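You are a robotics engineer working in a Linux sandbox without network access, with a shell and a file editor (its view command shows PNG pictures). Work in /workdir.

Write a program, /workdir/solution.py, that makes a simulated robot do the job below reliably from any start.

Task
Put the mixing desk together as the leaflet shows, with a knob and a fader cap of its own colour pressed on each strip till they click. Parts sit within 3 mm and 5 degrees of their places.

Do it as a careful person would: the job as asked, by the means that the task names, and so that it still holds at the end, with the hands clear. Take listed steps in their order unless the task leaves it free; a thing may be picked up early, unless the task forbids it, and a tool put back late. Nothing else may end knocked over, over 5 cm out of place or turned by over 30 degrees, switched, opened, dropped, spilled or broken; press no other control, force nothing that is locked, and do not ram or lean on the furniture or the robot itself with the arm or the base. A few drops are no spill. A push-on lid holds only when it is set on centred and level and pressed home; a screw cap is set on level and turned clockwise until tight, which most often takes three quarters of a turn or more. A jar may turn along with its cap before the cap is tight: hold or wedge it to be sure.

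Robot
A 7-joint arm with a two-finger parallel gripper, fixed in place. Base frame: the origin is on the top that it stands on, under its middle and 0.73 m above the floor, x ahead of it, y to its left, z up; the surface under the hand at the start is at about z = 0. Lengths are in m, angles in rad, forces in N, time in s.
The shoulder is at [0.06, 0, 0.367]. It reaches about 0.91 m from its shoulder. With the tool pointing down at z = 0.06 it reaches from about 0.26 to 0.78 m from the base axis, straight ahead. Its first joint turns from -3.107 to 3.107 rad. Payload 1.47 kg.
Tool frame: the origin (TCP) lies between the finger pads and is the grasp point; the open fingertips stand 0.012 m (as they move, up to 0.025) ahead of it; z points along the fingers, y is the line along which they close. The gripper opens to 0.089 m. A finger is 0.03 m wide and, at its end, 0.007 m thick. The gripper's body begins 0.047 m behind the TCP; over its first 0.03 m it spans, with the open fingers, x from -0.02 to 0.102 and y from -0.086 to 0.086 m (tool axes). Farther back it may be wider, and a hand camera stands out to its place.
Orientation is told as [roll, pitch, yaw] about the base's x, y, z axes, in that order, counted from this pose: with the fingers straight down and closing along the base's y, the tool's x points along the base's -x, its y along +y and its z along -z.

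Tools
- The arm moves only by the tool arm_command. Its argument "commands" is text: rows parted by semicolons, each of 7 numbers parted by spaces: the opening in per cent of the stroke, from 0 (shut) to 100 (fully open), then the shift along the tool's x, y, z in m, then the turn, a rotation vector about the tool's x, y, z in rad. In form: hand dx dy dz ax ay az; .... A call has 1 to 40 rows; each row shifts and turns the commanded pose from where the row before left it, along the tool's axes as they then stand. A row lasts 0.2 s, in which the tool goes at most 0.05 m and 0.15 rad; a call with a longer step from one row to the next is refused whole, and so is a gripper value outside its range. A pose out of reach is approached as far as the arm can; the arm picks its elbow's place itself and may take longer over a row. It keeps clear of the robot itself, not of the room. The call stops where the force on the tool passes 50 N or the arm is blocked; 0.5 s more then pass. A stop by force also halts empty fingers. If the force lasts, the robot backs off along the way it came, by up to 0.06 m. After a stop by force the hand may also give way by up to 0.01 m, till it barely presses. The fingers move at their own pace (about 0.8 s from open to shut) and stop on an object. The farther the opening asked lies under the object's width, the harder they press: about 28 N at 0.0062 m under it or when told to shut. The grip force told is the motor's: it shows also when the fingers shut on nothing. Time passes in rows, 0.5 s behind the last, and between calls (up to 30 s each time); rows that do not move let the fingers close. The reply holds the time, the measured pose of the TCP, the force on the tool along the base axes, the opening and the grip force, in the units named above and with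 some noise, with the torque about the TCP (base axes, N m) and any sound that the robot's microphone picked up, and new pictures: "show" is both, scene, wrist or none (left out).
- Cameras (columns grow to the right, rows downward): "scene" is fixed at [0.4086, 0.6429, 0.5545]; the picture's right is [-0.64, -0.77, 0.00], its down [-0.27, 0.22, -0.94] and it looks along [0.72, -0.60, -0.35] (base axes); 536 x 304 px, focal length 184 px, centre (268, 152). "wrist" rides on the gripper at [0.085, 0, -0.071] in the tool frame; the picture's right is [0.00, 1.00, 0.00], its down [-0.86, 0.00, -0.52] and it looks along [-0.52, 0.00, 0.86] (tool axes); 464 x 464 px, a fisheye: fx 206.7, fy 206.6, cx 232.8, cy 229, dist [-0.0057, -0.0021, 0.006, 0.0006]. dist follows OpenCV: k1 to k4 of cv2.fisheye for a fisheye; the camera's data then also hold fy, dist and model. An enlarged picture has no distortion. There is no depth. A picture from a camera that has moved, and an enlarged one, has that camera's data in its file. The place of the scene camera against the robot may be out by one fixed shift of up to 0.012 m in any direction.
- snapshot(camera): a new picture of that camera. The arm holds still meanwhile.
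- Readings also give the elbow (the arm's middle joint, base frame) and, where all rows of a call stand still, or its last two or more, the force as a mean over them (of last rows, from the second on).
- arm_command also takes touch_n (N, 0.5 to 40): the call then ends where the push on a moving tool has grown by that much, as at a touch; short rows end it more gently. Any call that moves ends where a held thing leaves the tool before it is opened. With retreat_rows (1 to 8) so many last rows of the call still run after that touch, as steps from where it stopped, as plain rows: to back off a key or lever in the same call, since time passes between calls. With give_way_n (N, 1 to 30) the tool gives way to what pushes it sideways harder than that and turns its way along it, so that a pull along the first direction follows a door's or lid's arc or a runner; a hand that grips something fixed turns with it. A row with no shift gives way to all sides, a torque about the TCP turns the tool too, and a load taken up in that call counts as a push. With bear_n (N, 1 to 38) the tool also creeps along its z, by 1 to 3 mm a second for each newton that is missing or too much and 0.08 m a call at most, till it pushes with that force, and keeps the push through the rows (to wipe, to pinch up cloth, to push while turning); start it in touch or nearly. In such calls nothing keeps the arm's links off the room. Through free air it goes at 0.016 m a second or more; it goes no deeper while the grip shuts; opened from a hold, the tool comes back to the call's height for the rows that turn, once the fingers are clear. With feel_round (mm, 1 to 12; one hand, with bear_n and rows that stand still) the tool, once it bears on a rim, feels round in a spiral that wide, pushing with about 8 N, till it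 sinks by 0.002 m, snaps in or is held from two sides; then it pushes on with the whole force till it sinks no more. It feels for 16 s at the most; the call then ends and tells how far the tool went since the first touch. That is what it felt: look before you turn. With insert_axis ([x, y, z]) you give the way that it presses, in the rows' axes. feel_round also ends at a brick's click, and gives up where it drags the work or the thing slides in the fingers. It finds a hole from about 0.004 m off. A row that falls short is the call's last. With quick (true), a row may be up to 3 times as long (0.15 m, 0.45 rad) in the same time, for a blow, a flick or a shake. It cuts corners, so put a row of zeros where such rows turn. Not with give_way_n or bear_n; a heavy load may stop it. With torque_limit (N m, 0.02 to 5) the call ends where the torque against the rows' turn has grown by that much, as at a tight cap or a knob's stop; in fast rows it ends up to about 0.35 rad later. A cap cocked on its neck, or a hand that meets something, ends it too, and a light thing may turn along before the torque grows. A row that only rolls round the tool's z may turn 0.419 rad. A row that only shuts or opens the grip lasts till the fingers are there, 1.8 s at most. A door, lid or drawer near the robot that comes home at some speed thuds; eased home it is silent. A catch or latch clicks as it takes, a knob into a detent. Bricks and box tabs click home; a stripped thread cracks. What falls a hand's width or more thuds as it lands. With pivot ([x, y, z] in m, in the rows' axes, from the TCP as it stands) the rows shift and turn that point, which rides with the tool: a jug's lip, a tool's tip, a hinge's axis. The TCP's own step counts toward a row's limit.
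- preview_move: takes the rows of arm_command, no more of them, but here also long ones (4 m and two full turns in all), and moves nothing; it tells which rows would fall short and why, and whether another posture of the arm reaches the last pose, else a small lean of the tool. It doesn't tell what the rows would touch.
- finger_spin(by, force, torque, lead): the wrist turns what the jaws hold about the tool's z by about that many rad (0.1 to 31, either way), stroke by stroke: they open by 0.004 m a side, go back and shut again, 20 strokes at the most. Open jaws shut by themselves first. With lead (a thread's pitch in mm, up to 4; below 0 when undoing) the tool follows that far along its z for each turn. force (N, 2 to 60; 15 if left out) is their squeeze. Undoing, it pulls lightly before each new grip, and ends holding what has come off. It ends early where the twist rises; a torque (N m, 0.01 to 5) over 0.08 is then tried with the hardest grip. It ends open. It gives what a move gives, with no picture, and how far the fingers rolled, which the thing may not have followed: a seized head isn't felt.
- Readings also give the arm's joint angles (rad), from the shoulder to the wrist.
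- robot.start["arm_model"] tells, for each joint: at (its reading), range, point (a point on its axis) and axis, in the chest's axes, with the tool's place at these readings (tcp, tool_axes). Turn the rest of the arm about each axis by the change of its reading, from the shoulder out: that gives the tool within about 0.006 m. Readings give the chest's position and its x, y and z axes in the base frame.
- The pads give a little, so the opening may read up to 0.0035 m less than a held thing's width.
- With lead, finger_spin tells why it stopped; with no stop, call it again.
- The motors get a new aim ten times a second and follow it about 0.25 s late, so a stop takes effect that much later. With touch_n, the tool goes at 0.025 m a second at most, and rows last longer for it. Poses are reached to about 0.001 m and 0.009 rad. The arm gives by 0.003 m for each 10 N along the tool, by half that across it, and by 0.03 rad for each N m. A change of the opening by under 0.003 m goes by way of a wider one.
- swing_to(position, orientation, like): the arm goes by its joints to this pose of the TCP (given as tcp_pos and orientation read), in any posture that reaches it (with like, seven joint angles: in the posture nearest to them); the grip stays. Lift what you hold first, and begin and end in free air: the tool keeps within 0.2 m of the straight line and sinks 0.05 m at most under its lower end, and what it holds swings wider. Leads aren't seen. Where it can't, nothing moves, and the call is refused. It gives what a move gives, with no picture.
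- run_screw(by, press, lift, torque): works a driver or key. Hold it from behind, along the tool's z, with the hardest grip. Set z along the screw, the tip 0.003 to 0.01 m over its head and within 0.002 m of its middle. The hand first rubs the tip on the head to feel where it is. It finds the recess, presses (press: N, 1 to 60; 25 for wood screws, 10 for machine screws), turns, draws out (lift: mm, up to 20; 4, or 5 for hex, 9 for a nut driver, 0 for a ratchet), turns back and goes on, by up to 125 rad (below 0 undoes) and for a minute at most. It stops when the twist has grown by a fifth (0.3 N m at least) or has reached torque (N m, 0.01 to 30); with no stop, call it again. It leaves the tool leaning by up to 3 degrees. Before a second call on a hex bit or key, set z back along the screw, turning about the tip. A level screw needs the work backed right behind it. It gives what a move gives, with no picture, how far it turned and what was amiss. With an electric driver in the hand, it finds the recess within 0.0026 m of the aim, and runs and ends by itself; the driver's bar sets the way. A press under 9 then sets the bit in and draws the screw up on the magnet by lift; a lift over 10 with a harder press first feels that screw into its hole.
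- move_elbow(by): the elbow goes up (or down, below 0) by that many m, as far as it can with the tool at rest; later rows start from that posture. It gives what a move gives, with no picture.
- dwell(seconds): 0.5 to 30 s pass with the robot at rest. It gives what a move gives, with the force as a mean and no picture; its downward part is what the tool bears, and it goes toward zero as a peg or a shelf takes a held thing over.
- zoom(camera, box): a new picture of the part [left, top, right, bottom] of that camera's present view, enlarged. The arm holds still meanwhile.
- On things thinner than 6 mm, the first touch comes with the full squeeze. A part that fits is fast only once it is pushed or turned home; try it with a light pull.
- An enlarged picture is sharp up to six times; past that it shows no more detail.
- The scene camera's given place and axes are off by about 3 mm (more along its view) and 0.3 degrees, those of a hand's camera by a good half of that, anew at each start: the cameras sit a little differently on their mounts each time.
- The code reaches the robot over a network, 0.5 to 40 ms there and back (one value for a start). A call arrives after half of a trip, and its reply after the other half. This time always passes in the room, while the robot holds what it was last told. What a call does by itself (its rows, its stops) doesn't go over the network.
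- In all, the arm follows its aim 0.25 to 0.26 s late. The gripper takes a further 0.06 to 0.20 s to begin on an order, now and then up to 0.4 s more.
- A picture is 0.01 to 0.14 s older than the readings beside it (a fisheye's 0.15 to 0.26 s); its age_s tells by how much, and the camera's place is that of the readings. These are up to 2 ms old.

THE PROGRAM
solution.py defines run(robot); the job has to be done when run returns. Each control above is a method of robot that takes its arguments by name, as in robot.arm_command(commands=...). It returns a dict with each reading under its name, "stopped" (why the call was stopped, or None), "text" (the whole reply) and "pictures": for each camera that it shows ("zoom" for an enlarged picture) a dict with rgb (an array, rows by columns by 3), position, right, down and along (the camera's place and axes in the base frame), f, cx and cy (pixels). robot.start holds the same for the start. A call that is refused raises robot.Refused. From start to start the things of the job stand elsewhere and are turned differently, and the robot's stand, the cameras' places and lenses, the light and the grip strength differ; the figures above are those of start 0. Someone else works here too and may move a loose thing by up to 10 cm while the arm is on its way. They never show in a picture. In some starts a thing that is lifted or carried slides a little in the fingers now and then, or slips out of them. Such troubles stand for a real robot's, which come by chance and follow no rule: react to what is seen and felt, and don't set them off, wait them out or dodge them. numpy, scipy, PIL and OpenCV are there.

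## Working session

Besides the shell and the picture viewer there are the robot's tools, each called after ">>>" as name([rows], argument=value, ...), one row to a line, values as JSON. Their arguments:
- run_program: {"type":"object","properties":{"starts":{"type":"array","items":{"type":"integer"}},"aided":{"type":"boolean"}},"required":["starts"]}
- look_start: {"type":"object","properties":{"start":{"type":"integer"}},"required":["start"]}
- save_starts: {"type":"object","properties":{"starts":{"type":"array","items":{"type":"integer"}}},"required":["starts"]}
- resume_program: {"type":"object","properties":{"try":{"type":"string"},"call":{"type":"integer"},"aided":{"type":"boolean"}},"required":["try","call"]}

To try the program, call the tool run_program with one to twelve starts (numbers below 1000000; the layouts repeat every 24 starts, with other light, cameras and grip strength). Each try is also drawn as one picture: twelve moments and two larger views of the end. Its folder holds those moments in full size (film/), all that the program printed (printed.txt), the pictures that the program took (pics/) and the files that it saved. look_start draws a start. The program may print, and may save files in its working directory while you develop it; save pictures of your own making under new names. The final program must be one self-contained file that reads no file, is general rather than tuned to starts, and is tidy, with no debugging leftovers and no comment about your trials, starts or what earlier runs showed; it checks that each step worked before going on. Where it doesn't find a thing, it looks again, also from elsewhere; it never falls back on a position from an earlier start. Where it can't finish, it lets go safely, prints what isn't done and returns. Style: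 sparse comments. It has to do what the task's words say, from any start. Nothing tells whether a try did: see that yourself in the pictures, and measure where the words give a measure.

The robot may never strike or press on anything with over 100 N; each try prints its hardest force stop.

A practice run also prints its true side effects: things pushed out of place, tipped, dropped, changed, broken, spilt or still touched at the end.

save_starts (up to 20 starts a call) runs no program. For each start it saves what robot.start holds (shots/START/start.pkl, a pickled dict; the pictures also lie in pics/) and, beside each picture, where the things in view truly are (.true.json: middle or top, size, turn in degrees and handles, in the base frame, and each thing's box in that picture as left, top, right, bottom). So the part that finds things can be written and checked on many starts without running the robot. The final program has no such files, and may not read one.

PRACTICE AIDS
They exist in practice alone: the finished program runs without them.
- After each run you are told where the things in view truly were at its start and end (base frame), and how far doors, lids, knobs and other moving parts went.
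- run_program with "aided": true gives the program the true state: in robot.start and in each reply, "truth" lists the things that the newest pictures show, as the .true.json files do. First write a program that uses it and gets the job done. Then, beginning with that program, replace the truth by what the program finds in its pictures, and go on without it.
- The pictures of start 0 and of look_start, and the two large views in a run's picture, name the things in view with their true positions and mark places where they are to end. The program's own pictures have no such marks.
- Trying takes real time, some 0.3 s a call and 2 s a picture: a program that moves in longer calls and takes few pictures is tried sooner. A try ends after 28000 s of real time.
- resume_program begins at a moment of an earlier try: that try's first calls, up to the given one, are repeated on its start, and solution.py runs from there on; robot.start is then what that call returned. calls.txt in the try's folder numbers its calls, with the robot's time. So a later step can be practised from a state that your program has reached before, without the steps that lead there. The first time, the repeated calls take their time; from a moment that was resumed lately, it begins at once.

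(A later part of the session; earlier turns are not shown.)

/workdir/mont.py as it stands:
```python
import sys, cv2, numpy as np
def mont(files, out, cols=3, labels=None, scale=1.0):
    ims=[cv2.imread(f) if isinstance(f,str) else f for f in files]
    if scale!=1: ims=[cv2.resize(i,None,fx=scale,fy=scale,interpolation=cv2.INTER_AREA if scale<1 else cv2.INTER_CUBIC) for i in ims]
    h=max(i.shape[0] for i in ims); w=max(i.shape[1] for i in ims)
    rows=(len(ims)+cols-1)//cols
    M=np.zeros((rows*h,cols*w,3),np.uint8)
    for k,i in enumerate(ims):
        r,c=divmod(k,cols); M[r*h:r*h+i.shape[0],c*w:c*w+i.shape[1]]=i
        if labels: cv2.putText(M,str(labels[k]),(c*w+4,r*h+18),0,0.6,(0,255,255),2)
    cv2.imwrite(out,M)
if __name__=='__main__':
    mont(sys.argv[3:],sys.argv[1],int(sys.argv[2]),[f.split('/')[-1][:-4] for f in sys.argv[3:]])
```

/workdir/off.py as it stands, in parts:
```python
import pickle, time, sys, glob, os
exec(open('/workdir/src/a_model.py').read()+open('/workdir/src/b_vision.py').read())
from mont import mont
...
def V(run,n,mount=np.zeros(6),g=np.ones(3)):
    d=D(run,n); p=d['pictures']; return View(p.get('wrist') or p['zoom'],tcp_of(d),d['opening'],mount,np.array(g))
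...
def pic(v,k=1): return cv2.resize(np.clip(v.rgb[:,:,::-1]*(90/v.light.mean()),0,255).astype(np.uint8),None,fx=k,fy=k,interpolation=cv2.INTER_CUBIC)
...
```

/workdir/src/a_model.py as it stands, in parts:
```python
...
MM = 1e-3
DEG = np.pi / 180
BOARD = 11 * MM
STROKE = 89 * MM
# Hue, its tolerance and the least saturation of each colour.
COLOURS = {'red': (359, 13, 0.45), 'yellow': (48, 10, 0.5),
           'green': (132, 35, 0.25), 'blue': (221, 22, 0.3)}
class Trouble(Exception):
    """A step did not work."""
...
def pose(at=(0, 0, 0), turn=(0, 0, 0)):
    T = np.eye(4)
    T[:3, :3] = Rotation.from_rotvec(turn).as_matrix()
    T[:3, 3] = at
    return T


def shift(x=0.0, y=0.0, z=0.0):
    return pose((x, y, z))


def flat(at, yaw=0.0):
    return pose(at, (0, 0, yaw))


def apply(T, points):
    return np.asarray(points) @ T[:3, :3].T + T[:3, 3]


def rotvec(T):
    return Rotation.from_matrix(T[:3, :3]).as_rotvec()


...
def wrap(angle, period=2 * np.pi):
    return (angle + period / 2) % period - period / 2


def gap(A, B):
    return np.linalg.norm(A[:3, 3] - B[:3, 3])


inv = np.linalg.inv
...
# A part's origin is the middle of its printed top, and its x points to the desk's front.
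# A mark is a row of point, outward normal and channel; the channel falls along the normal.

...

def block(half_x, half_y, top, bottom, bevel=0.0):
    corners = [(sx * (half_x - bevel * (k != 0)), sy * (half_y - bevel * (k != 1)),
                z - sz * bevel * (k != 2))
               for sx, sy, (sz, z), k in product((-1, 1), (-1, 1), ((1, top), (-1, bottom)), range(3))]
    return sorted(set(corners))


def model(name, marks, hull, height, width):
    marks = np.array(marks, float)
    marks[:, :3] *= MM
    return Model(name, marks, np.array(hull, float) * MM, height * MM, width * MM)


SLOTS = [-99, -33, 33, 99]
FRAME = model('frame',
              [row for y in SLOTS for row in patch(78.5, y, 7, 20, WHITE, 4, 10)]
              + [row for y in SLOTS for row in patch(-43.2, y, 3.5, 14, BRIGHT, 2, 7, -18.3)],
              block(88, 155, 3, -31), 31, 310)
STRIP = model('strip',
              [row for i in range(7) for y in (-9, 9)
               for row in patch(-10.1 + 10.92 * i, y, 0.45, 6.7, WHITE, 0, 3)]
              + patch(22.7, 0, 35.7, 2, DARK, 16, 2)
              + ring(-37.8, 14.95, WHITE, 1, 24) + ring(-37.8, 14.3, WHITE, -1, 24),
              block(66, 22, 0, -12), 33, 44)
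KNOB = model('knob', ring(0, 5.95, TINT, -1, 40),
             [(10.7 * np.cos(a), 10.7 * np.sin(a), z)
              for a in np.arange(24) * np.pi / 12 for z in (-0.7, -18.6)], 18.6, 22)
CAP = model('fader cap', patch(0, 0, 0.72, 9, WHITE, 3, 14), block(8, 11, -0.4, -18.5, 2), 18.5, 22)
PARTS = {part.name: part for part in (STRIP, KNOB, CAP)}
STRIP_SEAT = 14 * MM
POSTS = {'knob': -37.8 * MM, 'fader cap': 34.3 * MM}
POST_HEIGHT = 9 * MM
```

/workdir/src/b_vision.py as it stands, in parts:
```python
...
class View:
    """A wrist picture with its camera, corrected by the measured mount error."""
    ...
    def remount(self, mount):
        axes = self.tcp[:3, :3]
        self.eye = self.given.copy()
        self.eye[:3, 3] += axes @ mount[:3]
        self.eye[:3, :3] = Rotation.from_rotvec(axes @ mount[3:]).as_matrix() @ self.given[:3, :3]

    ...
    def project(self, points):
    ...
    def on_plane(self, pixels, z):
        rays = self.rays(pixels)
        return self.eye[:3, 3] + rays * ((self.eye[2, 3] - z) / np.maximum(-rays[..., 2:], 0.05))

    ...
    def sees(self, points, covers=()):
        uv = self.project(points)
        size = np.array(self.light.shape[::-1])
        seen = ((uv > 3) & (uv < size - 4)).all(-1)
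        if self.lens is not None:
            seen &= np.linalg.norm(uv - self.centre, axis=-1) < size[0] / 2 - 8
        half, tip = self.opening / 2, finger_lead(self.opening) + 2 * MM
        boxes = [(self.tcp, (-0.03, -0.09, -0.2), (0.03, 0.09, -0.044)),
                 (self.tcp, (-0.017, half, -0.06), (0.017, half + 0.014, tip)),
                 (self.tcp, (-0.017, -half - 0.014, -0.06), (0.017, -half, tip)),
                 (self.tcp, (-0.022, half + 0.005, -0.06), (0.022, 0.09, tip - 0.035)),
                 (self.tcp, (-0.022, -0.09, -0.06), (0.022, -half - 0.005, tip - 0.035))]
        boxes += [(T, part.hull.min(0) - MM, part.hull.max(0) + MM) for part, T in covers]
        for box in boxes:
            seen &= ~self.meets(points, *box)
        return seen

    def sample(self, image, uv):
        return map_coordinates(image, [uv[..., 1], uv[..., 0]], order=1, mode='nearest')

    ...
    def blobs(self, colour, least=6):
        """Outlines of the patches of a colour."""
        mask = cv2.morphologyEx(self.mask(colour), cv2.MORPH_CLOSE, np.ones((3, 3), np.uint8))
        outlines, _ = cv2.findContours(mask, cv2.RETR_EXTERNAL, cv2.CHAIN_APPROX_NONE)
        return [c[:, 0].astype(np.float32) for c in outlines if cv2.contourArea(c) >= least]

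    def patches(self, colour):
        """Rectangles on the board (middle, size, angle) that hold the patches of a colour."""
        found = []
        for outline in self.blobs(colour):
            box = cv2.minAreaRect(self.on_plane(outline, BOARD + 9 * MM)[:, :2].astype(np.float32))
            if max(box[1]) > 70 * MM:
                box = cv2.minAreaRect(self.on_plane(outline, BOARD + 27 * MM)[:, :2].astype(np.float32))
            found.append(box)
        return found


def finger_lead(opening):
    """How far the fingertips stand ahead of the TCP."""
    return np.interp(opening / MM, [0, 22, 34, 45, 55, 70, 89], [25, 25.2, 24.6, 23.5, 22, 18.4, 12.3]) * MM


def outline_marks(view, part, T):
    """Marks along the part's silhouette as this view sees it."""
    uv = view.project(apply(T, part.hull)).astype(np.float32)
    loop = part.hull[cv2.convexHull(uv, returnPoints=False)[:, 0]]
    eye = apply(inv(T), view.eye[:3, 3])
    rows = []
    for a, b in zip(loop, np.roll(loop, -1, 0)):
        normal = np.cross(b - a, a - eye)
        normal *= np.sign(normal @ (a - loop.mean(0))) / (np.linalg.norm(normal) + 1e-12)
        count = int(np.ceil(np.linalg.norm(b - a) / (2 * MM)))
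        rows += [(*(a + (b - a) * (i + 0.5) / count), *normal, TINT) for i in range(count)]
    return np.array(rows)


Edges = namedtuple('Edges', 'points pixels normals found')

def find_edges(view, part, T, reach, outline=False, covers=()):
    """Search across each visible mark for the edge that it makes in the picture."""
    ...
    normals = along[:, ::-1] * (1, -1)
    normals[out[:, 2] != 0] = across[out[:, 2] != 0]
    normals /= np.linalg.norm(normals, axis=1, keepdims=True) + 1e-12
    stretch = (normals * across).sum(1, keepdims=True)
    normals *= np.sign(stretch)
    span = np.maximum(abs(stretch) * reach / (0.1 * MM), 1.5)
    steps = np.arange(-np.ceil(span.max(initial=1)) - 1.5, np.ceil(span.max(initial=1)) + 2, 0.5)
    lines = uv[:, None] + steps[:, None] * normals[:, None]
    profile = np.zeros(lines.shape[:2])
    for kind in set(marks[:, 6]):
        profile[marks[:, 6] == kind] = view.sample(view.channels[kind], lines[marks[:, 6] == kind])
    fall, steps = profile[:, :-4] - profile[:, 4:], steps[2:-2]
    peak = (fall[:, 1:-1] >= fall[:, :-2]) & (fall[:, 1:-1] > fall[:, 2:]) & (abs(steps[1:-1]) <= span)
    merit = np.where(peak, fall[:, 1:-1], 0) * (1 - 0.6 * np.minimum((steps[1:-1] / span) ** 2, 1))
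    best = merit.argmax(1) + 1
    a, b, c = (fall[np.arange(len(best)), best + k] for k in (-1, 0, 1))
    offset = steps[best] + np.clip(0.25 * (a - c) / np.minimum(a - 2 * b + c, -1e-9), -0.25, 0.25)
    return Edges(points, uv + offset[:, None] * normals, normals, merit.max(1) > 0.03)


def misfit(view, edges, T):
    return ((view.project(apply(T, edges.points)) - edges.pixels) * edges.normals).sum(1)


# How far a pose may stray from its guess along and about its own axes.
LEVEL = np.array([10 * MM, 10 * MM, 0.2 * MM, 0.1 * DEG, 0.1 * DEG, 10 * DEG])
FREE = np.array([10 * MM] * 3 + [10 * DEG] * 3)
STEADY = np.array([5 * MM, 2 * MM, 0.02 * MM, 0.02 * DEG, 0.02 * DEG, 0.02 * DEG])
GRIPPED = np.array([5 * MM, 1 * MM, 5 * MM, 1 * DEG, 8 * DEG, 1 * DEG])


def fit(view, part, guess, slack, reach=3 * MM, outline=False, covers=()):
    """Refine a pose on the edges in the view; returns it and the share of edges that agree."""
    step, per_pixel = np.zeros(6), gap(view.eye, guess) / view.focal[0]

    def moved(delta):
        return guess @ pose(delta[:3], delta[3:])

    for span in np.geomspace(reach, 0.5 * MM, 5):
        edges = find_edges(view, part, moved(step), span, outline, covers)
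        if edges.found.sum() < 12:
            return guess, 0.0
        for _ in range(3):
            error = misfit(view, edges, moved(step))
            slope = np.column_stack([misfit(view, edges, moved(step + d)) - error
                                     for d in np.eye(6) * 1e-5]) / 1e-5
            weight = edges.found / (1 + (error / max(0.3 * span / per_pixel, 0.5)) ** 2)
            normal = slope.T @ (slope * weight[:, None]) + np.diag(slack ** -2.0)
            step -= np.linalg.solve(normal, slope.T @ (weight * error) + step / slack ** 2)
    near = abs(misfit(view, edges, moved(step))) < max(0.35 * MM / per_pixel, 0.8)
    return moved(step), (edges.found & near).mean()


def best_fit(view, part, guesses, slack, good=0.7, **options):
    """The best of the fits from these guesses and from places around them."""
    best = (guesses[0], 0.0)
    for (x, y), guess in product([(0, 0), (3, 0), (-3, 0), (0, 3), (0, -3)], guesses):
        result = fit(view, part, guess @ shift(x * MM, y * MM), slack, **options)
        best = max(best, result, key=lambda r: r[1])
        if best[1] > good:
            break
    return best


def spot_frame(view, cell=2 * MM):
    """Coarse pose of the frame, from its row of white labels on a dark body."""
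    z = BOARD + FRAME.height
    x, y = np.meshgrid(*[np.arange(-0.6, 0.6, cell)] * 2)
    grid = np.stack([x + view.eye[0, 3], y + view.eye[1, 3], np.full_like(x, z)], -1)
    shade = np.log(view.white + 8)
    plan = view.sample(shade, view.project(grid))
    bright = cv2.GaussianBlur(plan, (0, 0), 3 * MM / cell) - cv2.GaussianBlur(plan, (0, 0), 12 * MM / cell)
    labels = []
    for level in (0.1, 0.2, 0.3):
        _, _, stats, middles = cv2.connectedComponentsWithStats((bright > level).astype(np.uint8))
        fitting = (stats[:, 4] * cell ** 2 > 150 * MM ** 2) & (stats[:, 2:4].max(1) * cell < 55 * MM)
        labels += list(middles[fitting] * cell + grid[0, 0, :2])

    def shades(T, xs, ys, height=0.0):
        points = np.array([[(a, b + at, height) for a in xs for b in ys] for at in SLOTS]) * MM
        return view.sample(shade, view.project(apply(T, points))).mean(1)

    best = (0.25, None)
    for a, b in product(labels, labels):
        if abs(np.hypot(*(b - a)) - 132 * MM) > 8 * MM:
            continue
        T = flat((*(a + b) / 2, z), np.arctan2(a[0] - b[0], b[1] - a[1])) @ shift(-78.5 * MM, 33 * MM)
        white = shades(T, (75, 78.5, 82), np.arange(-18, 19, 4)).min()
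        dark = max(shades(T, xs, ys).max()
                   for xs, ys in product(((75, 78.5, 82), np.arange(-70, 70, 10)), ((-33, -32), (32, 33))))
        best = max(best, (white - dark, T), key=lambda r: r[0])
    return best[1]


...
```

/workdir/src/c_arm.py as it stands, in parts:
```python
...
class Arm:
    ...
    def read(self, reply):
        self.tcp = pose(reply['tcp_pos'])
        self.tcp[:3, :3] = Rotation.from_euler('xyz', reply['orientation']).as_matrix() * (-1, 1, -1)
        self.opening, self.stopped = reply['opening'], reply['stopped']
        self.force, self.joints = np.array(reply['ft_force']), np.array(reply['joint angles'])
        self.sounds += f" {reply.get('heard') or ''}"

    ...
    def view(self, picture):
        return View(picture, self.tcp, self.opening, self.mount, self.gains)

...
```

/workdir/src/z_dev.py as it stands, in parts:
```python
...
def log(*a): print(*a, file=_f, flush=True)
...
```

>>> run_program(starts=[9], aided=true)

```text
start 9: the program ran to its end; ended at 172 s after 170 calls; force stops 0; side effects: none; picture: runs/014_start9/film.png
truly, at the start (base frame, m): blue channel strip middle [0.505, -0.46, 0.032], turned 90.0 degrees; green channel strip middle [0.505, -0.375, 0.032], turned 90.0 degrees; yellow channel strip middle [0.505, 0.045, 0.032], turned 90.0 degrees; red channel strip middle [0.505, 0.13, 0.032], turned 90.0 degrees; yellow gain knob middle [0.662, -0.375, 0.02], turned 90.0 degrees; red gain knob middle [0.662, -0.435, 0.02], turned 90.0 degrees; blue gain knob middle [0.662, -0.255, 0.02], turned 90.0 degrees; green gain knob middle [0.662, -0.315, 0.02], turned 90.0 degrees; yellow fader cap middle [0.662, 0.105, 0.02], turned 90.0 degrees; red fader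 cap middle [0.662, 0.045, 0.02], turned 90.0 degrees; blue fader cap middle [0.662, -0.015, 0.02], turned 90.0 degrees; green fader cap middle [0.662, -0.075, 0.02], turned 90.0 degrees; mixing desk leaflet middle [0.281, -0.105, 0.133], turned 92.0 degrees; small mixing desk frame middle [0.53, -0.165, 0.028], turned 90.0 degrees
truly, at the end (base frame, m): blue channel strip middle [0.505, -0.46, 0.032], turned 90.0 degrees; green channel strip middle [0.505, -0.375, 0.032], turned 90.0 degrees; yellow channel strip middle [0.505, 0.045, 0.032], turned 90.0 degrees; red channel strip middle [0.505, 0.13, 0.032], turned 90.0 degrees; yellow gain knob middle [0.662, -0.375, 0.02], turned 90.0 degrees; red gain knob middle [0.662, -0.435, 0.02], turned 90.0 degrees; blue gain knob middle [0.662, -0.255, 0.02], turned 90.0 degrees; green gain knob middle [0.662, -0.315, 0.02], turned 90.0 degrees; yellow fader cap middle [0.662, 0.105, 0.02], turned 90.0 degrees; red fader cap middle [0.662, 0.045, 0.02], turned 90.0 degrees; blue fader cap middle [0.662, -0.015, 0.02], turned 90.0 degrees; green fader cap middle [0.662, -0.075, 0.02], turned 90.0 degrees; small mixing desk frame middle [0.53, -0.165, 0.028], turned 90.0 degrees; mixer kit board middle [0.55, -0.165, 0.006], turned 90.0 degrees; mixing desk leaflet middle [0.281, -0.105, 0.133], turned 92.0 degrees
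```

```bash
cd /workdir && grep -v '^   #' runs/014_start9/log.txt
```

```text
down 1.5 0.3/-1.1/-0.6 0.4/-1.1/-0.2 1.4/-0.9/0.5 1.2/-0.9/-0.4 1.1/0.1/0.2 2.2/-0.6/0.6 1.2/-0.7/0.7 1.3/-0.5/0.3 2.0/-0.8/0.4 1.8/-1.0/0.8 1.9/-0.7/1.4 1.9/-0.6/0.7
up [ 1.5  0.  -0.1]
down 1.5 1.7/0.0/0.5 1.7/-0.3/0.6 1.9/-0.3/1.0 1.9/-0.4/1.0 1.0/-0.9/0.6 1.0/-0.8/1.0 1.0/-0.5/0.5 1.0/-0.6/0.8 0.8/0.5/1.1 1.3/0.2/0.2 1.8/0.2/0.7 1.8/-0.5/0.8
up [ 1.4  0.2 -0.4]
down 6 2.0/-1.1/0.9 1.8/-0.4/0.6 1.8/-0.3/0.6 2.0/-0.3/-0.1 up [ 0.9 -0.5 -0.1]
down 6 1.4/0.1/0.5 1.4/-0.6/0.6 1.3/-0.5/0.2 1.4/-0.8/0.1 up [ 1.4 -0.9 -1.1]
x .3 1.9/-0.4/0.0 1.6/-0.5/0.1 1.3/-0.5/0.1 2.1/-0.3/-0.1 1.7/-0.4/0.8 1.4/-0.4/0.8 1.1/-0.4/0.8 1.7/0.0/0.6 1.3/0.0/0.6 2.0/-0.2/0.3
x -.3 2.1/-0.2/0.2 2.0/0.1/0.3 2.2/0.1/0.2 1.5/-0.2/0.2 1.8/-0.2/0.2 2.2/-0.2/0.2 1.3/-0.4/1.1 1.6/-0.4/1.0 1.0/-0.5/0.1 1.2/0.5/0.8
y .3 1.2/0.1/0.8 1.2/-0.2/0.8 1.2/-0.5/0.8 1.9/0.4/0.5 1.8/0.1/0.4 1.8/-0.2/0.4 2.6/0.5/0.4 2.6/0.1/0.5 2.6/-0.2/0.5 2.4/0.5/0.4
y -.3 2.4/0.7/0.3 1.5/-0.0/1.2 1.5/0.3/1.2 1.5/0.6/1.2 2.1/-0.2/0.7 2.1/0.2/0.7 2.1/-0.6/0.7 2.1/-0.2/0.8 2.2/-0.8/0.6 2.2/-0.4/0.6
still 2.2/-0.4/0.6 2.2/-0.4/0.6 2.2/-0.4/0.6 2.2/-0.4/0.6 2.2/-0.4/0.6 2.2/-0.4/0.6
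down 1.5 0.3/0.1/0.3 0.0/-0.1/0.6 0.1/0.0/1.1 0.3/0.0/0.4 -0.1/1.0/0.7 0.3/-0.1/0.3 0.0/1.0/-0.3 0.6/1.2/-0.1 0.6/0.9/-0.9 -0.3/0.8/-0.4 -0.4/0.8/-0.1 -0.2/0.5/-0.2
up [-0.9  1.2  0.2]
down 1.5 -0.4/0.2/-0.7 -0.7/0.2/-0.2 -0.4/0.2/0.2 -0.4/0.2/0.3 -0.1/0.1/0.4 -0.2/0.1/-0.1 -0.2/0.4/-0.7 -0.2/0.3/-0.4 0.0/1.2/-0.1 -0.4/1.3/-1.1 -0.4/1.2/-0.5 -0.3/0.9/-0.3
up [-0.7  1.8  0.4]
down 6 -0.1/1.0/0.1 -0.1/1.1/0.1 -0.4/0.8/0.0 -0.1/0.6/-0.3 up [-0.6  1.4  0.2]
down 6 0.7/-0.2/0.3 -0.6/0.5/0.1 0.1/0.6/0.2 -0.4/0.6/-0.3 up [-1.6 -0.5  0.2]
x .3 -1.1/0.7/-0.2 -1.5/0.7/-0.2 -0.6/0.0/0.1 -0.9/0.1/0.1 -1.2/0.1/0.1 -0.6/0.1/0.2 -1.0/0.1/0.1 -1.3/0.1/0.2 -0.3/0.1/-0.1 -0.7/0.1/-0.1
x -.3 -0.4/0.1/-0.1 -0.1/0.1/-0.1 0.2/0.1/-0.1 -0.4/0.0/-0.1 0.0/0.0/-0.1 0.3/0.0/-0.1 0.1/1.3/0.0 -0.5/1.1/-0.2 -0.2/1.1/-0.2 0.1/1.1/-0.2
y .3 0.1/0.8/-0.2 -0.1/1.3/-0.1 0.0/0.9/-0.1 0.0/0.7/-0.1 -0.1/0.4/-0.1 -0.1/0.1/-0.1 0.0/-0.2/-0.1 -0.3/0.7/-0.1 -0.3/0.3/-0.1 -0.3/0.0/-0.1
y -.3 -0.3/0.3/-0.1 -0.3/0.6/-0.1 0.1/-0.2/-0.1 0.0/0.2/-0.1 0.2/-0.6/0.0 0.2/-0.2/0.0 0.2/0.1/0.0 0.2/0.4/0.0 0.2/0.7/0.0 0.2/1.0/0.0
still 0.2/1.0/0.0 0.2/1.0/0.0 0.2/1.0/0.0 0.2/1.0/0.0 0.2/1.0/0.0 0.2/1.0/0.0
```

```bash
cd /workdir && python3 - <<'EOF'
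s=open('src/a_model.py').read()
i=s.index("# A mark is"); j=s.index("def block(")
s=s[:i]+'''# A mark is a row of point, normal, channel and half width. It lies on a line of that half
# width or, if that is zero, on an edge where the channel falls along the normal.

WHITE, BRIGHT, DARK, TINT = range(4)
Model = namedtuple('Model', 'name marks hull height width')


def spread(count):
    return (np.arange(count) + 1) * 2 / (count + 1) - 1


def outline_of(x, y, half_x, half_y, counts, channel, half=0.0, z=0.0):
    return [row for side in (-1, 1) for row in
            [(x + t * half_x, y + side * half_y, z, 0, side, 0, channel, half) for t in spread(counts[0])]
            + [(x + side * half_x, y + t * half_y, z, side, 0, 0, channel, half) for t in spread(counts[1])]]


def tick(x, y, half_length, count, half):
    return [(x, y + t * half_length, 0, 1, 0, 0, WHITE, half) for t in spread(count)]


def ring(x, radius, count, channel, half=0.0):
    return [(x + radius * np.cos(a), radius * np.sin(a), 0, -np.cos(a), -np.sin(a), 0, channel, half)
            for a in np.arange(count) * 2 * np.pi / count]


'''+s[j:]
s=s.replace("    marks[:, :3] *= MM\n","    marks[:, [0, 1, 2, 7]] *= MM\n")
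i=s.index("FRAME = model"); j=s.index("PARTS = ")
s=s[:i]+'''FRAME = model('frame',
              [row for y in SLOTS for row in outline_of(78.5, y, 7, 20, (4, 10), WHITE)
               + outline_of(-43.2, y, 3.5, 14, (2, 5), BRIGHT, z=-18.3)
               + outline_of(0, y, 68, 24, (12, 4), WHITE, half=0.8, z=0.5)],
              block(88, 155, 3, -31), 31, 310)
STRIP = model('strip',
              [row for i in range(7) for y in (-9, 9) for row in tick(-10.1 + 10.92 * i, y, 6.7, 3, 0.45)]
              + outline_of(22.7, 0, 35.7, 2, (16, 2), DARK) + ring(-37.8, 14.62, 32, WHITE, 0.33),
              block(66, 22, 0, -12), 33, 44)
KNOB = model('knob', ring(0, 5.95, 40, TINT),
             [(10.7 * np.cos(a), 10.7 * np.sin(a), z)
              for a in np.arange(24) * np.pi / 12 for z in (-0.7, -18.6)], 18.6, 22)
CAP = model('fader cap', tick(0, 0, 8, 20, 0.72), block(8, 11, -0.4, -18.5, 2), 18.5, 22)
'''+s[j:]
s=s.replace("'fader cap': 34.3 * MM","'fader cap': 33.8 * MM")
open('src/a_model.py','w').write(s)
s=open('src/b_vision.py').read()
s=s.replace("*normal, TINT) for","*normal, TINT, 0) for")
s=s.replace('''    profile = np.zeros(lines.shape[:2])
    for kind in set(marks[:, 6]):
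        profile[marks[:, 6] == kind] = view.sample(view.channels[kind], lines[marks[:, 6] == kind])
''','''    is_line = marks[:, 7:] > 0
    flank = (normals * is_line * np.maximum(abs(stretch) * marks[:, 7:] / (0.1 * MM), 1.2))[:, None]
    profile = np.zeros(lines.shape[:2])
    for kind, image in view.channels.items():
        own = marks[:, 6] == kind
        profile[own] = view.sample(image, (lines + flank)[own]) \\
            - is_line[own] * view.sample(image, (lines - flank)[own])
''')
open('src/b_vision.py','w').write(s)
EOF
cat > t4.py <<'EOF'
from off import *
def V5(path,op=0.0888):
    d=pickle.load(open(path,'rb')); p=d['pictures']; T=np.eye(4); T[:3,:3]=d['_R']; T[:3,3]=d['_p']
    return View(p.get('wrist') or p['zoom'],T,op,np.array([-1.517,-0.003,0.499,3.546,3.242,-0.124])*1e-3,np.array((.95,1,1.05)))
m=FRAME.marks; LAB=FRAME._replace(marks=m[m[:,7]==0]); RIM=FRAME._replace(marks=m[m[:,7]>0])
F=flat((.53,-.165,.042)); obs=[]
for i in range(36):
    if i%9==0: continue
    v=V5(f'runs/005_start20/f{i}.pkl'); T,sc=fit(v,LAB,F,LEVEL*[.1,.1,1,1,1,.01],reach=1.5*MM)
    if sc<.7: continue
    e=find_edges(v,RIM,T,2.5*MM); obs.append((v,T,e))
def res(x):
    out=[]
    for v,T,e in obs:
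        P=e.points.copy(); lane=wrap(P[:,1]+.099,.066); side=abs(abs(lane)-.024)<1e-6
        P[side,1]+=np.sign(lane[side])*x[0]*MM; P[~side,0]+=np.sign(P[~side,0])*x[1]*MM+x[3]*MM; P[:,2]+=x[2]*MM
        out.append((misfit(v,e._replace(points=P),T)*gap(v.eye,flat(apply(T,P.mean(0))))/v.focal[0]/MM)[e.found])
    return np.concatenate(out)
r=least_squares(res,np.zeros(4),loss='cauchy',f_scale=.3); print(len(obs),r.x,len(r.fun),np.percentile(abs(r.fun),[50,75,90]))
EOF
python3 t4.py
```

```text
32 [-0.24 -0.35 -1.63 -0.09] 1062 [0.1  0.18 0.3 ]
```

```bash
cd /workdir && python3 - <<'EOF'
s=open('src/a_model.py').read()
s=s.replace("outline_of(0, y, 68, 24, (12, 4), WHITE, half=0.8, z=0.5)","outline_of(0, y, 67.65, 23.75, (12, 4), WHITE, half=0.8, z=-1.1)")
s=s.replace("namedtuple('Model', 'name marks hull height width')","namedtuple('Model', 'name marks hull low high height width')")
s=s.replace('''def model(name, marks, hull, height, width):
    marks = np.array(marks, float)
    marks[:, [0, 1, 2, 7]] *= MM
    return Model(name, marks, np.array(hull, float) * MM, height * MM, width * MM)''','''def model(name, marks, hull, height, width):
    marks, hull = np.array(marks, float), np.array(hull, float) * MM
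    marks[:, [0, 1, 2, 7]] *= MM
    low = np.append(hull.min(0)[:2], -height * MM)
    return Model(name, marks, hull, low, hull.max(0), height * MM, width * MM)''')
s=s.replace("SLOTS = [-99, -33, 33, 99]","SLOTS = [-99, -33, 33, 99]")
s=s.replace('''def apply(T''','''def turned(T, degrees):
    return T @ pose(turn=(0, 0, degrees * DEG))


def at_height(T, z):
    return shift(z=z - T[2, 3]) @ T


def apply(T''')
open('src/a_model.py','w').write(s)

s=open('src/b_vision.py').read()
s=s.replace("(T, part.hull.min(0) - MM, part.hull.max(0) + MM)","(T, part.low - MM, part.high + MM)")
i=s.index('    def patches('); j=s.index('def finger_lead')
s=s[:i]+'''    def footprint(self, outline, z):
        """Pose (x along the longer side) and size of the level rectangle around an outline."""
        middle, size, angle = cv2.minAreaRect(self.on_plane(outline, z)[:, :2].astype(np.float32))
        return flat((*middle, z), (angle + 90 * (size[1] > size[0])) * DEG), np.sort(size)[::-1]


'''+s[j:]
i=s.index('# How far a pose may stray'); j=s.index('def spot_frame')
s=s[:i]+'''# How far a pose may stray from its guess along and about its own axes.
UNITS = np.array([MM] * 3 + [DEG] * 3)
LEVEL = UNITS * (10, 10, 0.2, 0.1, 0.1, 10)
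FREE = UNITS * (10, 10, 10, 10, 10, 10)
SLID = UNITS * (0.2, 0.1, 2, 0.02, 0.02, 0.02)
SHIFTED = UNITS * (5, 0.1, 0.02, 0.02, 0.02, 0.02)
Fit = namedtuple('Fit', 'pose score merit')


def fit(views, part, guess, slack, reach=3 * MM, outline=False, covers=()):
    """Refine a pose on the edges in the views; the score is the share of marks that agree."""
    slack = slack * (1, 1, 1, 1, 1, 1e-3 if part is KNOB else 1)
    step = np.zeros(6)

    def errors(delta):
        T = guess @ pose(delta[:3], delta[3:])
        return np.concatenate([misfit(view, found, T) for view, found in zip(views, edges)])

    per_pixel = np.mean([gap(view.eye, guess) / view.focal[0] for view in views])
    for span in np.geomspace(reach, 0.5 * MM, 5):
        edges = [find_edges(view, part, guess @ pose(step[:3], step[3:]), span, outline, covers)
                 for view in views]
        valid = np.concatenate([found.valid for found in edges])
        if valid.sum() < 12:
            return Fit(guess, 0.0, 0.0)
        for _ in range(3):
            error = errors(step)
            slope = np.column_stack([errors(step + d) - error for d in np.eye(6) * 1e-5]) / 1e-5
            weight = valid / (1 + (error / max(0.3 * span / per_pixel, 0.5)) ** 2)
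            normal = slope.T @ (slope * weight[:, None]) + np.diag(slack ** -2.0)
            step -= np.linalg.solve(normal, slope.T @ (weight * error) + step / slack ** 2)
    agree = valid & (abs(errors(step)) < max(0.4 * MM / per_pixel, 1.0))
    return Fit(guess @ pose(step[:3], step[3:]), agree.mean(), agree.sum() - 0.5 * (~agree).sum())


def best_fit(views, part, guesses, slack, good=0.85, **options):
    """The first good fit from these guesses, or else the best."""
    best = Fit(guesses[0], 0.0, 0.0)
    for guess in guesses:
        best = max(best, fit(views, part, guess, slack, **options), key=lambda result: result.score)
        if best.score > good:
            break
    return best


def around(*poses):
    return [T @ shift(x * MM, y * MM) for x, y in ((0, 0), (3, 0), (-3, 0), (0, 3), (0, -3)) for T in poses]


def calibrate(views, frame):
    """The camera's mount error that lets all these views agree on one pose of the frame."""
    edges = [find_edges(view, FRAME, best_fit([view], FRAME, around(frame), LEVEL * (1, 1, 10, 3, 3, 1)).pose,
                        0.7 * MM) for view in views]

    def errors(x):
        T = frame @ flat((x[6], x[7], 0), x[8])
        for view in views:
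            view.remount(x[:6])
        return np.concatenate([misfit(view, found, T)[found.valid] for view, found in zip(views, edges)]
                              + [x[:6] / (UNITS * (1, 1, 1, 0.1, 0.1, 0.1))])

    return least_squares(errors, np.zeros(9), loss='soft_l1', f_scale=0.5, x_scale=1e-3).x[:6]


'''+s[j:]
s=s.replace("'points pixels normals found'","'points pixels normals valid'")
open('src/b_vision.py','w').write(s)
s=open('off.py').read().replace('e.found','e.valid'); open('off.py','w').write(s)
EOF
cat > src/c_arm.py <<'EOF'


# ---------------------------------------------------------------- the arm

class Arm:
    """Moves between poses of the TCP and takes pictures with the wrist camera."""

    def __init__(self, robot):
        self.robot, self.width, self.sounds = robot, STROKE, ''
        self.mount, self.gains = np.zeros(6), np.ones(3)
        self.read(robot.start)
        self.first = self.view(robot.start['pictures']['wrist'])
        links = robot.start['arm_model']
        shoulder, elbow, wrist, tcp = np.array([*links['point'][1:6:2], links['tcp']])
        self.shoulder = shoulder + robot.start['chest position']
        self.span = np.linalg.norm(elbow - shoulder) + np.linalg.norm(wrist - elbow)
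        self.hand_length = (tcp - wrist) @ links['axis'][6]
        self.hand_offset = np.linalg.norm(np.cross(tcp - wrist, links['axis'][6]))

    def read(self, reply):
        self.tcp = pose(reply['tcp_pos'])
        self.tcp[:3, :3] = Rotation.from_euler('xyz', reply['orientation']).as_matrix() * (-1, 1, -1)
        self.opening, self.stopped = reply['opening'], reply['stopped']
        self.sounds += f" {reply.get('heard') or ''}"

    def reaches(self, T):
        x, y, z = apply(inv(T), self.shoulder)
        return np.hypot(np.hypot(x, y) - self.hand_offset, z + self.hand_length) < self.span - 8 * MM

    def send(self, rows, **options):
        hand = np.clip(100 * self.width / STROKE, 0, 100)
        text = '; '.join(' '.join(f'{v:.5f}' for v in (hand, *row)) for row in rows)
        self.read(self.robot.arm_command(commands=text, **options))

    def move(self, goal, step=0.04, rest=2, **options):
        """One straight call towards the goal; tells whether it got there."""
        way, turn = goal[:3, 3] - self.tcp[:3, 3], rotvec(inv(self.tcp) @ goal)
        count = int(max(np.linalg.norm(way) / step, np.linalg.norm(turn) / 0.12)) + 1
        axes = [(self.tcp @ pose(turn=turn * i / count))[:3, :3] for i in range(count)]
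        rows = [(*(way @ A / count), *(turn / count)) for A in axes]
        self.send((rows + [(0,) * 6] * rest)[:40], **options)
        return not self.stopped and gap(self.tcp, goal) < 5 * MM \
            and np.linalg.norm(rotvec(inv(self.tcp) @ goal)) < 2 * DEG

    def go(self, goal, **options):
        """A move through free air."""
        for _ in range(3):
            if self.move(goal, **options):
                return
            if self.stopped:
                break
        raise Trouble(f'a move fell short ({self.stopped or "out of reach"})')

    def feel(self, goal, force=4.0, step=4 * MM):
        """A slow move that ends at a touch; tells whether it got there."""
        return self.move(goal, max(step, gap(self.tcp, goal) / 35), rest=1, touch_n=force)

    def trim(self, goal, within=0.45 * MM):
        for _ in range(5):
            error = goal[:3, 3] - self.tcp[:3, 3]
            if np.hypot(*error[:2]) < within and abs(error[2]) < MM:
                return
            self.move(shift(*(-0.3 * error)) @ goal, rest=1)

    def travel(self, goal, **options):
        """Straight up to the goal's height if that is higher, then across."""
        if self.tcp[2, 3] < goal[2, 3] - 3 * MM:
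            rise = at_height(self.tcp, goal[2, 3])
            self.go(rise if self.reaches(rise) else at_height(self.tcp, HIGH), rest=0, **options)
        self.go(goal, **options)

    def swing(self, bearing):
        """Go high over the table with the elbow up and the camera looking back at the robot."""
        self.read(self.robot.swing_to(
            position=[0.55 * np.cos(bearing), 0.55 * np.sin(bearing), 0.36],
            orientation=[0, 0, np.pi], like=[bearing, 0.1, 0, 1.85, 0, 1.2, bearing]))

    def grip(self, width):
        self.width = width
        self.send([(0,) * 6])

    def holds(self):
        return self.width == 0 and self.opening > 5 * MM

    def view(self, picture):
        return View(picture, self.tcp, self.opening, self.mount, self.gains)

    def look(self):
        return self.view(self.robot.snapshot(camera='wrist')['pictures']['wrist'])

    def zoom(self, points):
        """An enlarged picture that holds these points."""
        uv = self.first.project(apply(self.first.tcp @ inv(self.tcp), points))
        size = min(self.first.light.shape)
        half = np.clip(np.ptp(uv, axis=0).max() / 2 + 4, size / 12, size / 3)
        middle = np.clip((uv.min(0) + uv.max(0)) / 2, half, size - 1 - half)
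        box = [int(v) for v in (*(middle - half), *(middle + half))]
        return self.view(self.robot.zoom(camera='wrist', box=box)['pictures']['zoom'])
EOF
sed -i 's/^STROKE = 89 \* MM$/STROKE = 89 * MM\n# Heights of the TCP for surveys and for empty travel, and of the foot of a carried part.\nLOOKOUT, HIGH, CLEAR = 0.30, 0.18, 0.085/' src/a_model.py
cat > t5.py <<'EOF'
from off import *
import re
def gains(r,F):
    v=V(r,6); uv=v.project(apply(F,[(0.11,y,-.031) for y in np.arange(-.3,.3,.01)])).astype(int); g=np.median(v.picture['rgb'][uv[:,1],uv[:,0]],0)+1.; return g.mean()/g
for s,F in ((2,flat((.53,-.165,.042))),(3,flat((.58,-.215,.042))),(9,flat((.53,-.165,.042)))):
    r=f'013_start{s}'
    ns=[int(m) for m in re.findall(r'#(\d+) snapshot',open(f'runs/{r}/log.txt').read())][:5]
    v=V(r,ns[1]); uv=v.project(apply(F,[(0.11,y,-.031) for y in np.arange(-.3,.3,.01)])).astype(int); g=np.median(v.picture['rgb'][uv[:,1],uv[:,0]],0)+1.; g=g.mean()/g
    A,B=V(r,ns[3],g=g),V(r,ns[4],g=g); print(s)
    for c in COLOURS:
        out=[]
        for a,b in product(A.blobs(c),B.blobs(c)):
            zs=np.arange(0,.12,.002); d=[gap(A.footprint(a,z)[0],B.footprint(b,z)[0]) for z in zs]; z=zs[np.argmin(d)]
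            if min(d)<6*MM:
                T,size=B.footprint(b,z); out.append('(%d %d z%d d%.0f %dx%d)'%(*((T[:2,3]-F[:2,3])*1e3),z*1e3,min(d)*1e3,*(size*1e3)))
        print('  ',c,*out)
    if s==9:
        im=pic(B); 
        for c in COLOURS:
            for b in B.blobs(c): im[b[:,1].astype(int),b[:,0].astype(int)]=(255,255,255)
        cv2.imwrite('v/a.png',cv2.resize(im[60:300,40:440],None,fx=3,fy=3,interpolation=cv2.INTER_NEAREST))
EOF
python3 t5.py
```

```text
2
   red (-182 -62 z118 d3 17x11) (-141 -101 z68 d0 16x6) (-143 34 z82 d0 45x17) (-135 167 z70 d0 64x17) (-26 295 z36 d1 134x51) (130 212 z14 d1 25x14) (129 -278 z0 d3 18x17)
   yellow (-181 -32 z118 d2 15x13) (-149 11 z82 d0 47x19) (-134 141 z72 d1 65x19) (-26 212 z36 d1 134x53) (129 272 z14 d0 25x16) (129 -215 z0 d1 19x13)
   green (-141 81 z72 d2 46x17) (-127 216 z74 d3 60x18) (-27 -209 z36 d1 135x57) (130 91 z16 d0 21x17) (129 -150 z12 d1 25x19)
   blue (-142 57 z78 d0 45x17) (-134 194 z70 d0 63x16) (-28 -298 z32 d1 137x59) (130 152 z14 d1 24x16) (129 -88 z20 d0 24x21)
3
   red (-244 -69 z76 d0 57x18) (-267 62 z58 d1 80x20) (-221 -204 z60 d2 23x8) (-24 296 z36 d0 132x51) (131 210 z16 d1 24x14) (129 -273 z12 d2 27x19)
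   yellow (-251 -95 z70 d0 56x15) (-259 36 z62 d1 79x20) (-46 -96 z18 d1 14x2) (-45 35 z20 d1 20x4) (-25 212 z38 d2 135x52) (130 267 z20 d2 24x16) (129 -213 z8 d2 22x21)
   green (-252 -23 z66 d1 51x18) (-278 114 z56 d2 80x19) (-26 -208 z40 d1 136x57) (132 91 z16 d0 21x15) (130 -149 z18 d2 28x20)
   blue (-248 -46 z70 d1 49x16) (-270 87 z58 d0 73x18) (-27 -294 z38 d1 137x59) (130 149 z20 d1 23x17) (130 -89 z18 d1 24x22)
9
   red (-212 -42 z116 d0 18x10) (-188 52 z72 d1 50x18) (-177 -83 z58 d0 21x6) (-189 188 z58 d0 72x18) (-23 298 z36 d0 135x51) (135 214 z14 d1 24x14) (134 -275 z12 d0 24x19)
   yellow (-213 -15 z116 d0 18x12) (-187 28 z76 d2 49x19) (-21 212 z40 d1 134x53) (135 274 z14 d1 27x15) (135 -216 z4 d0 19x18)
   green (-187 99 z64 d2 52x18) (-22 -209 z40 d1 136x57) (134 92 z18 d0 21x17) (134 -150 z16 d1 27x21)
   blue (-208 -71 z118 d1 14x12) (-187 76 z68 d1 48x17) (-185 211 z62 d1 68x17) (-22 -295 z38 d0 137x59) (135 153 z16 d1 24x19) (134 -89 z20 d1 27x21)
```

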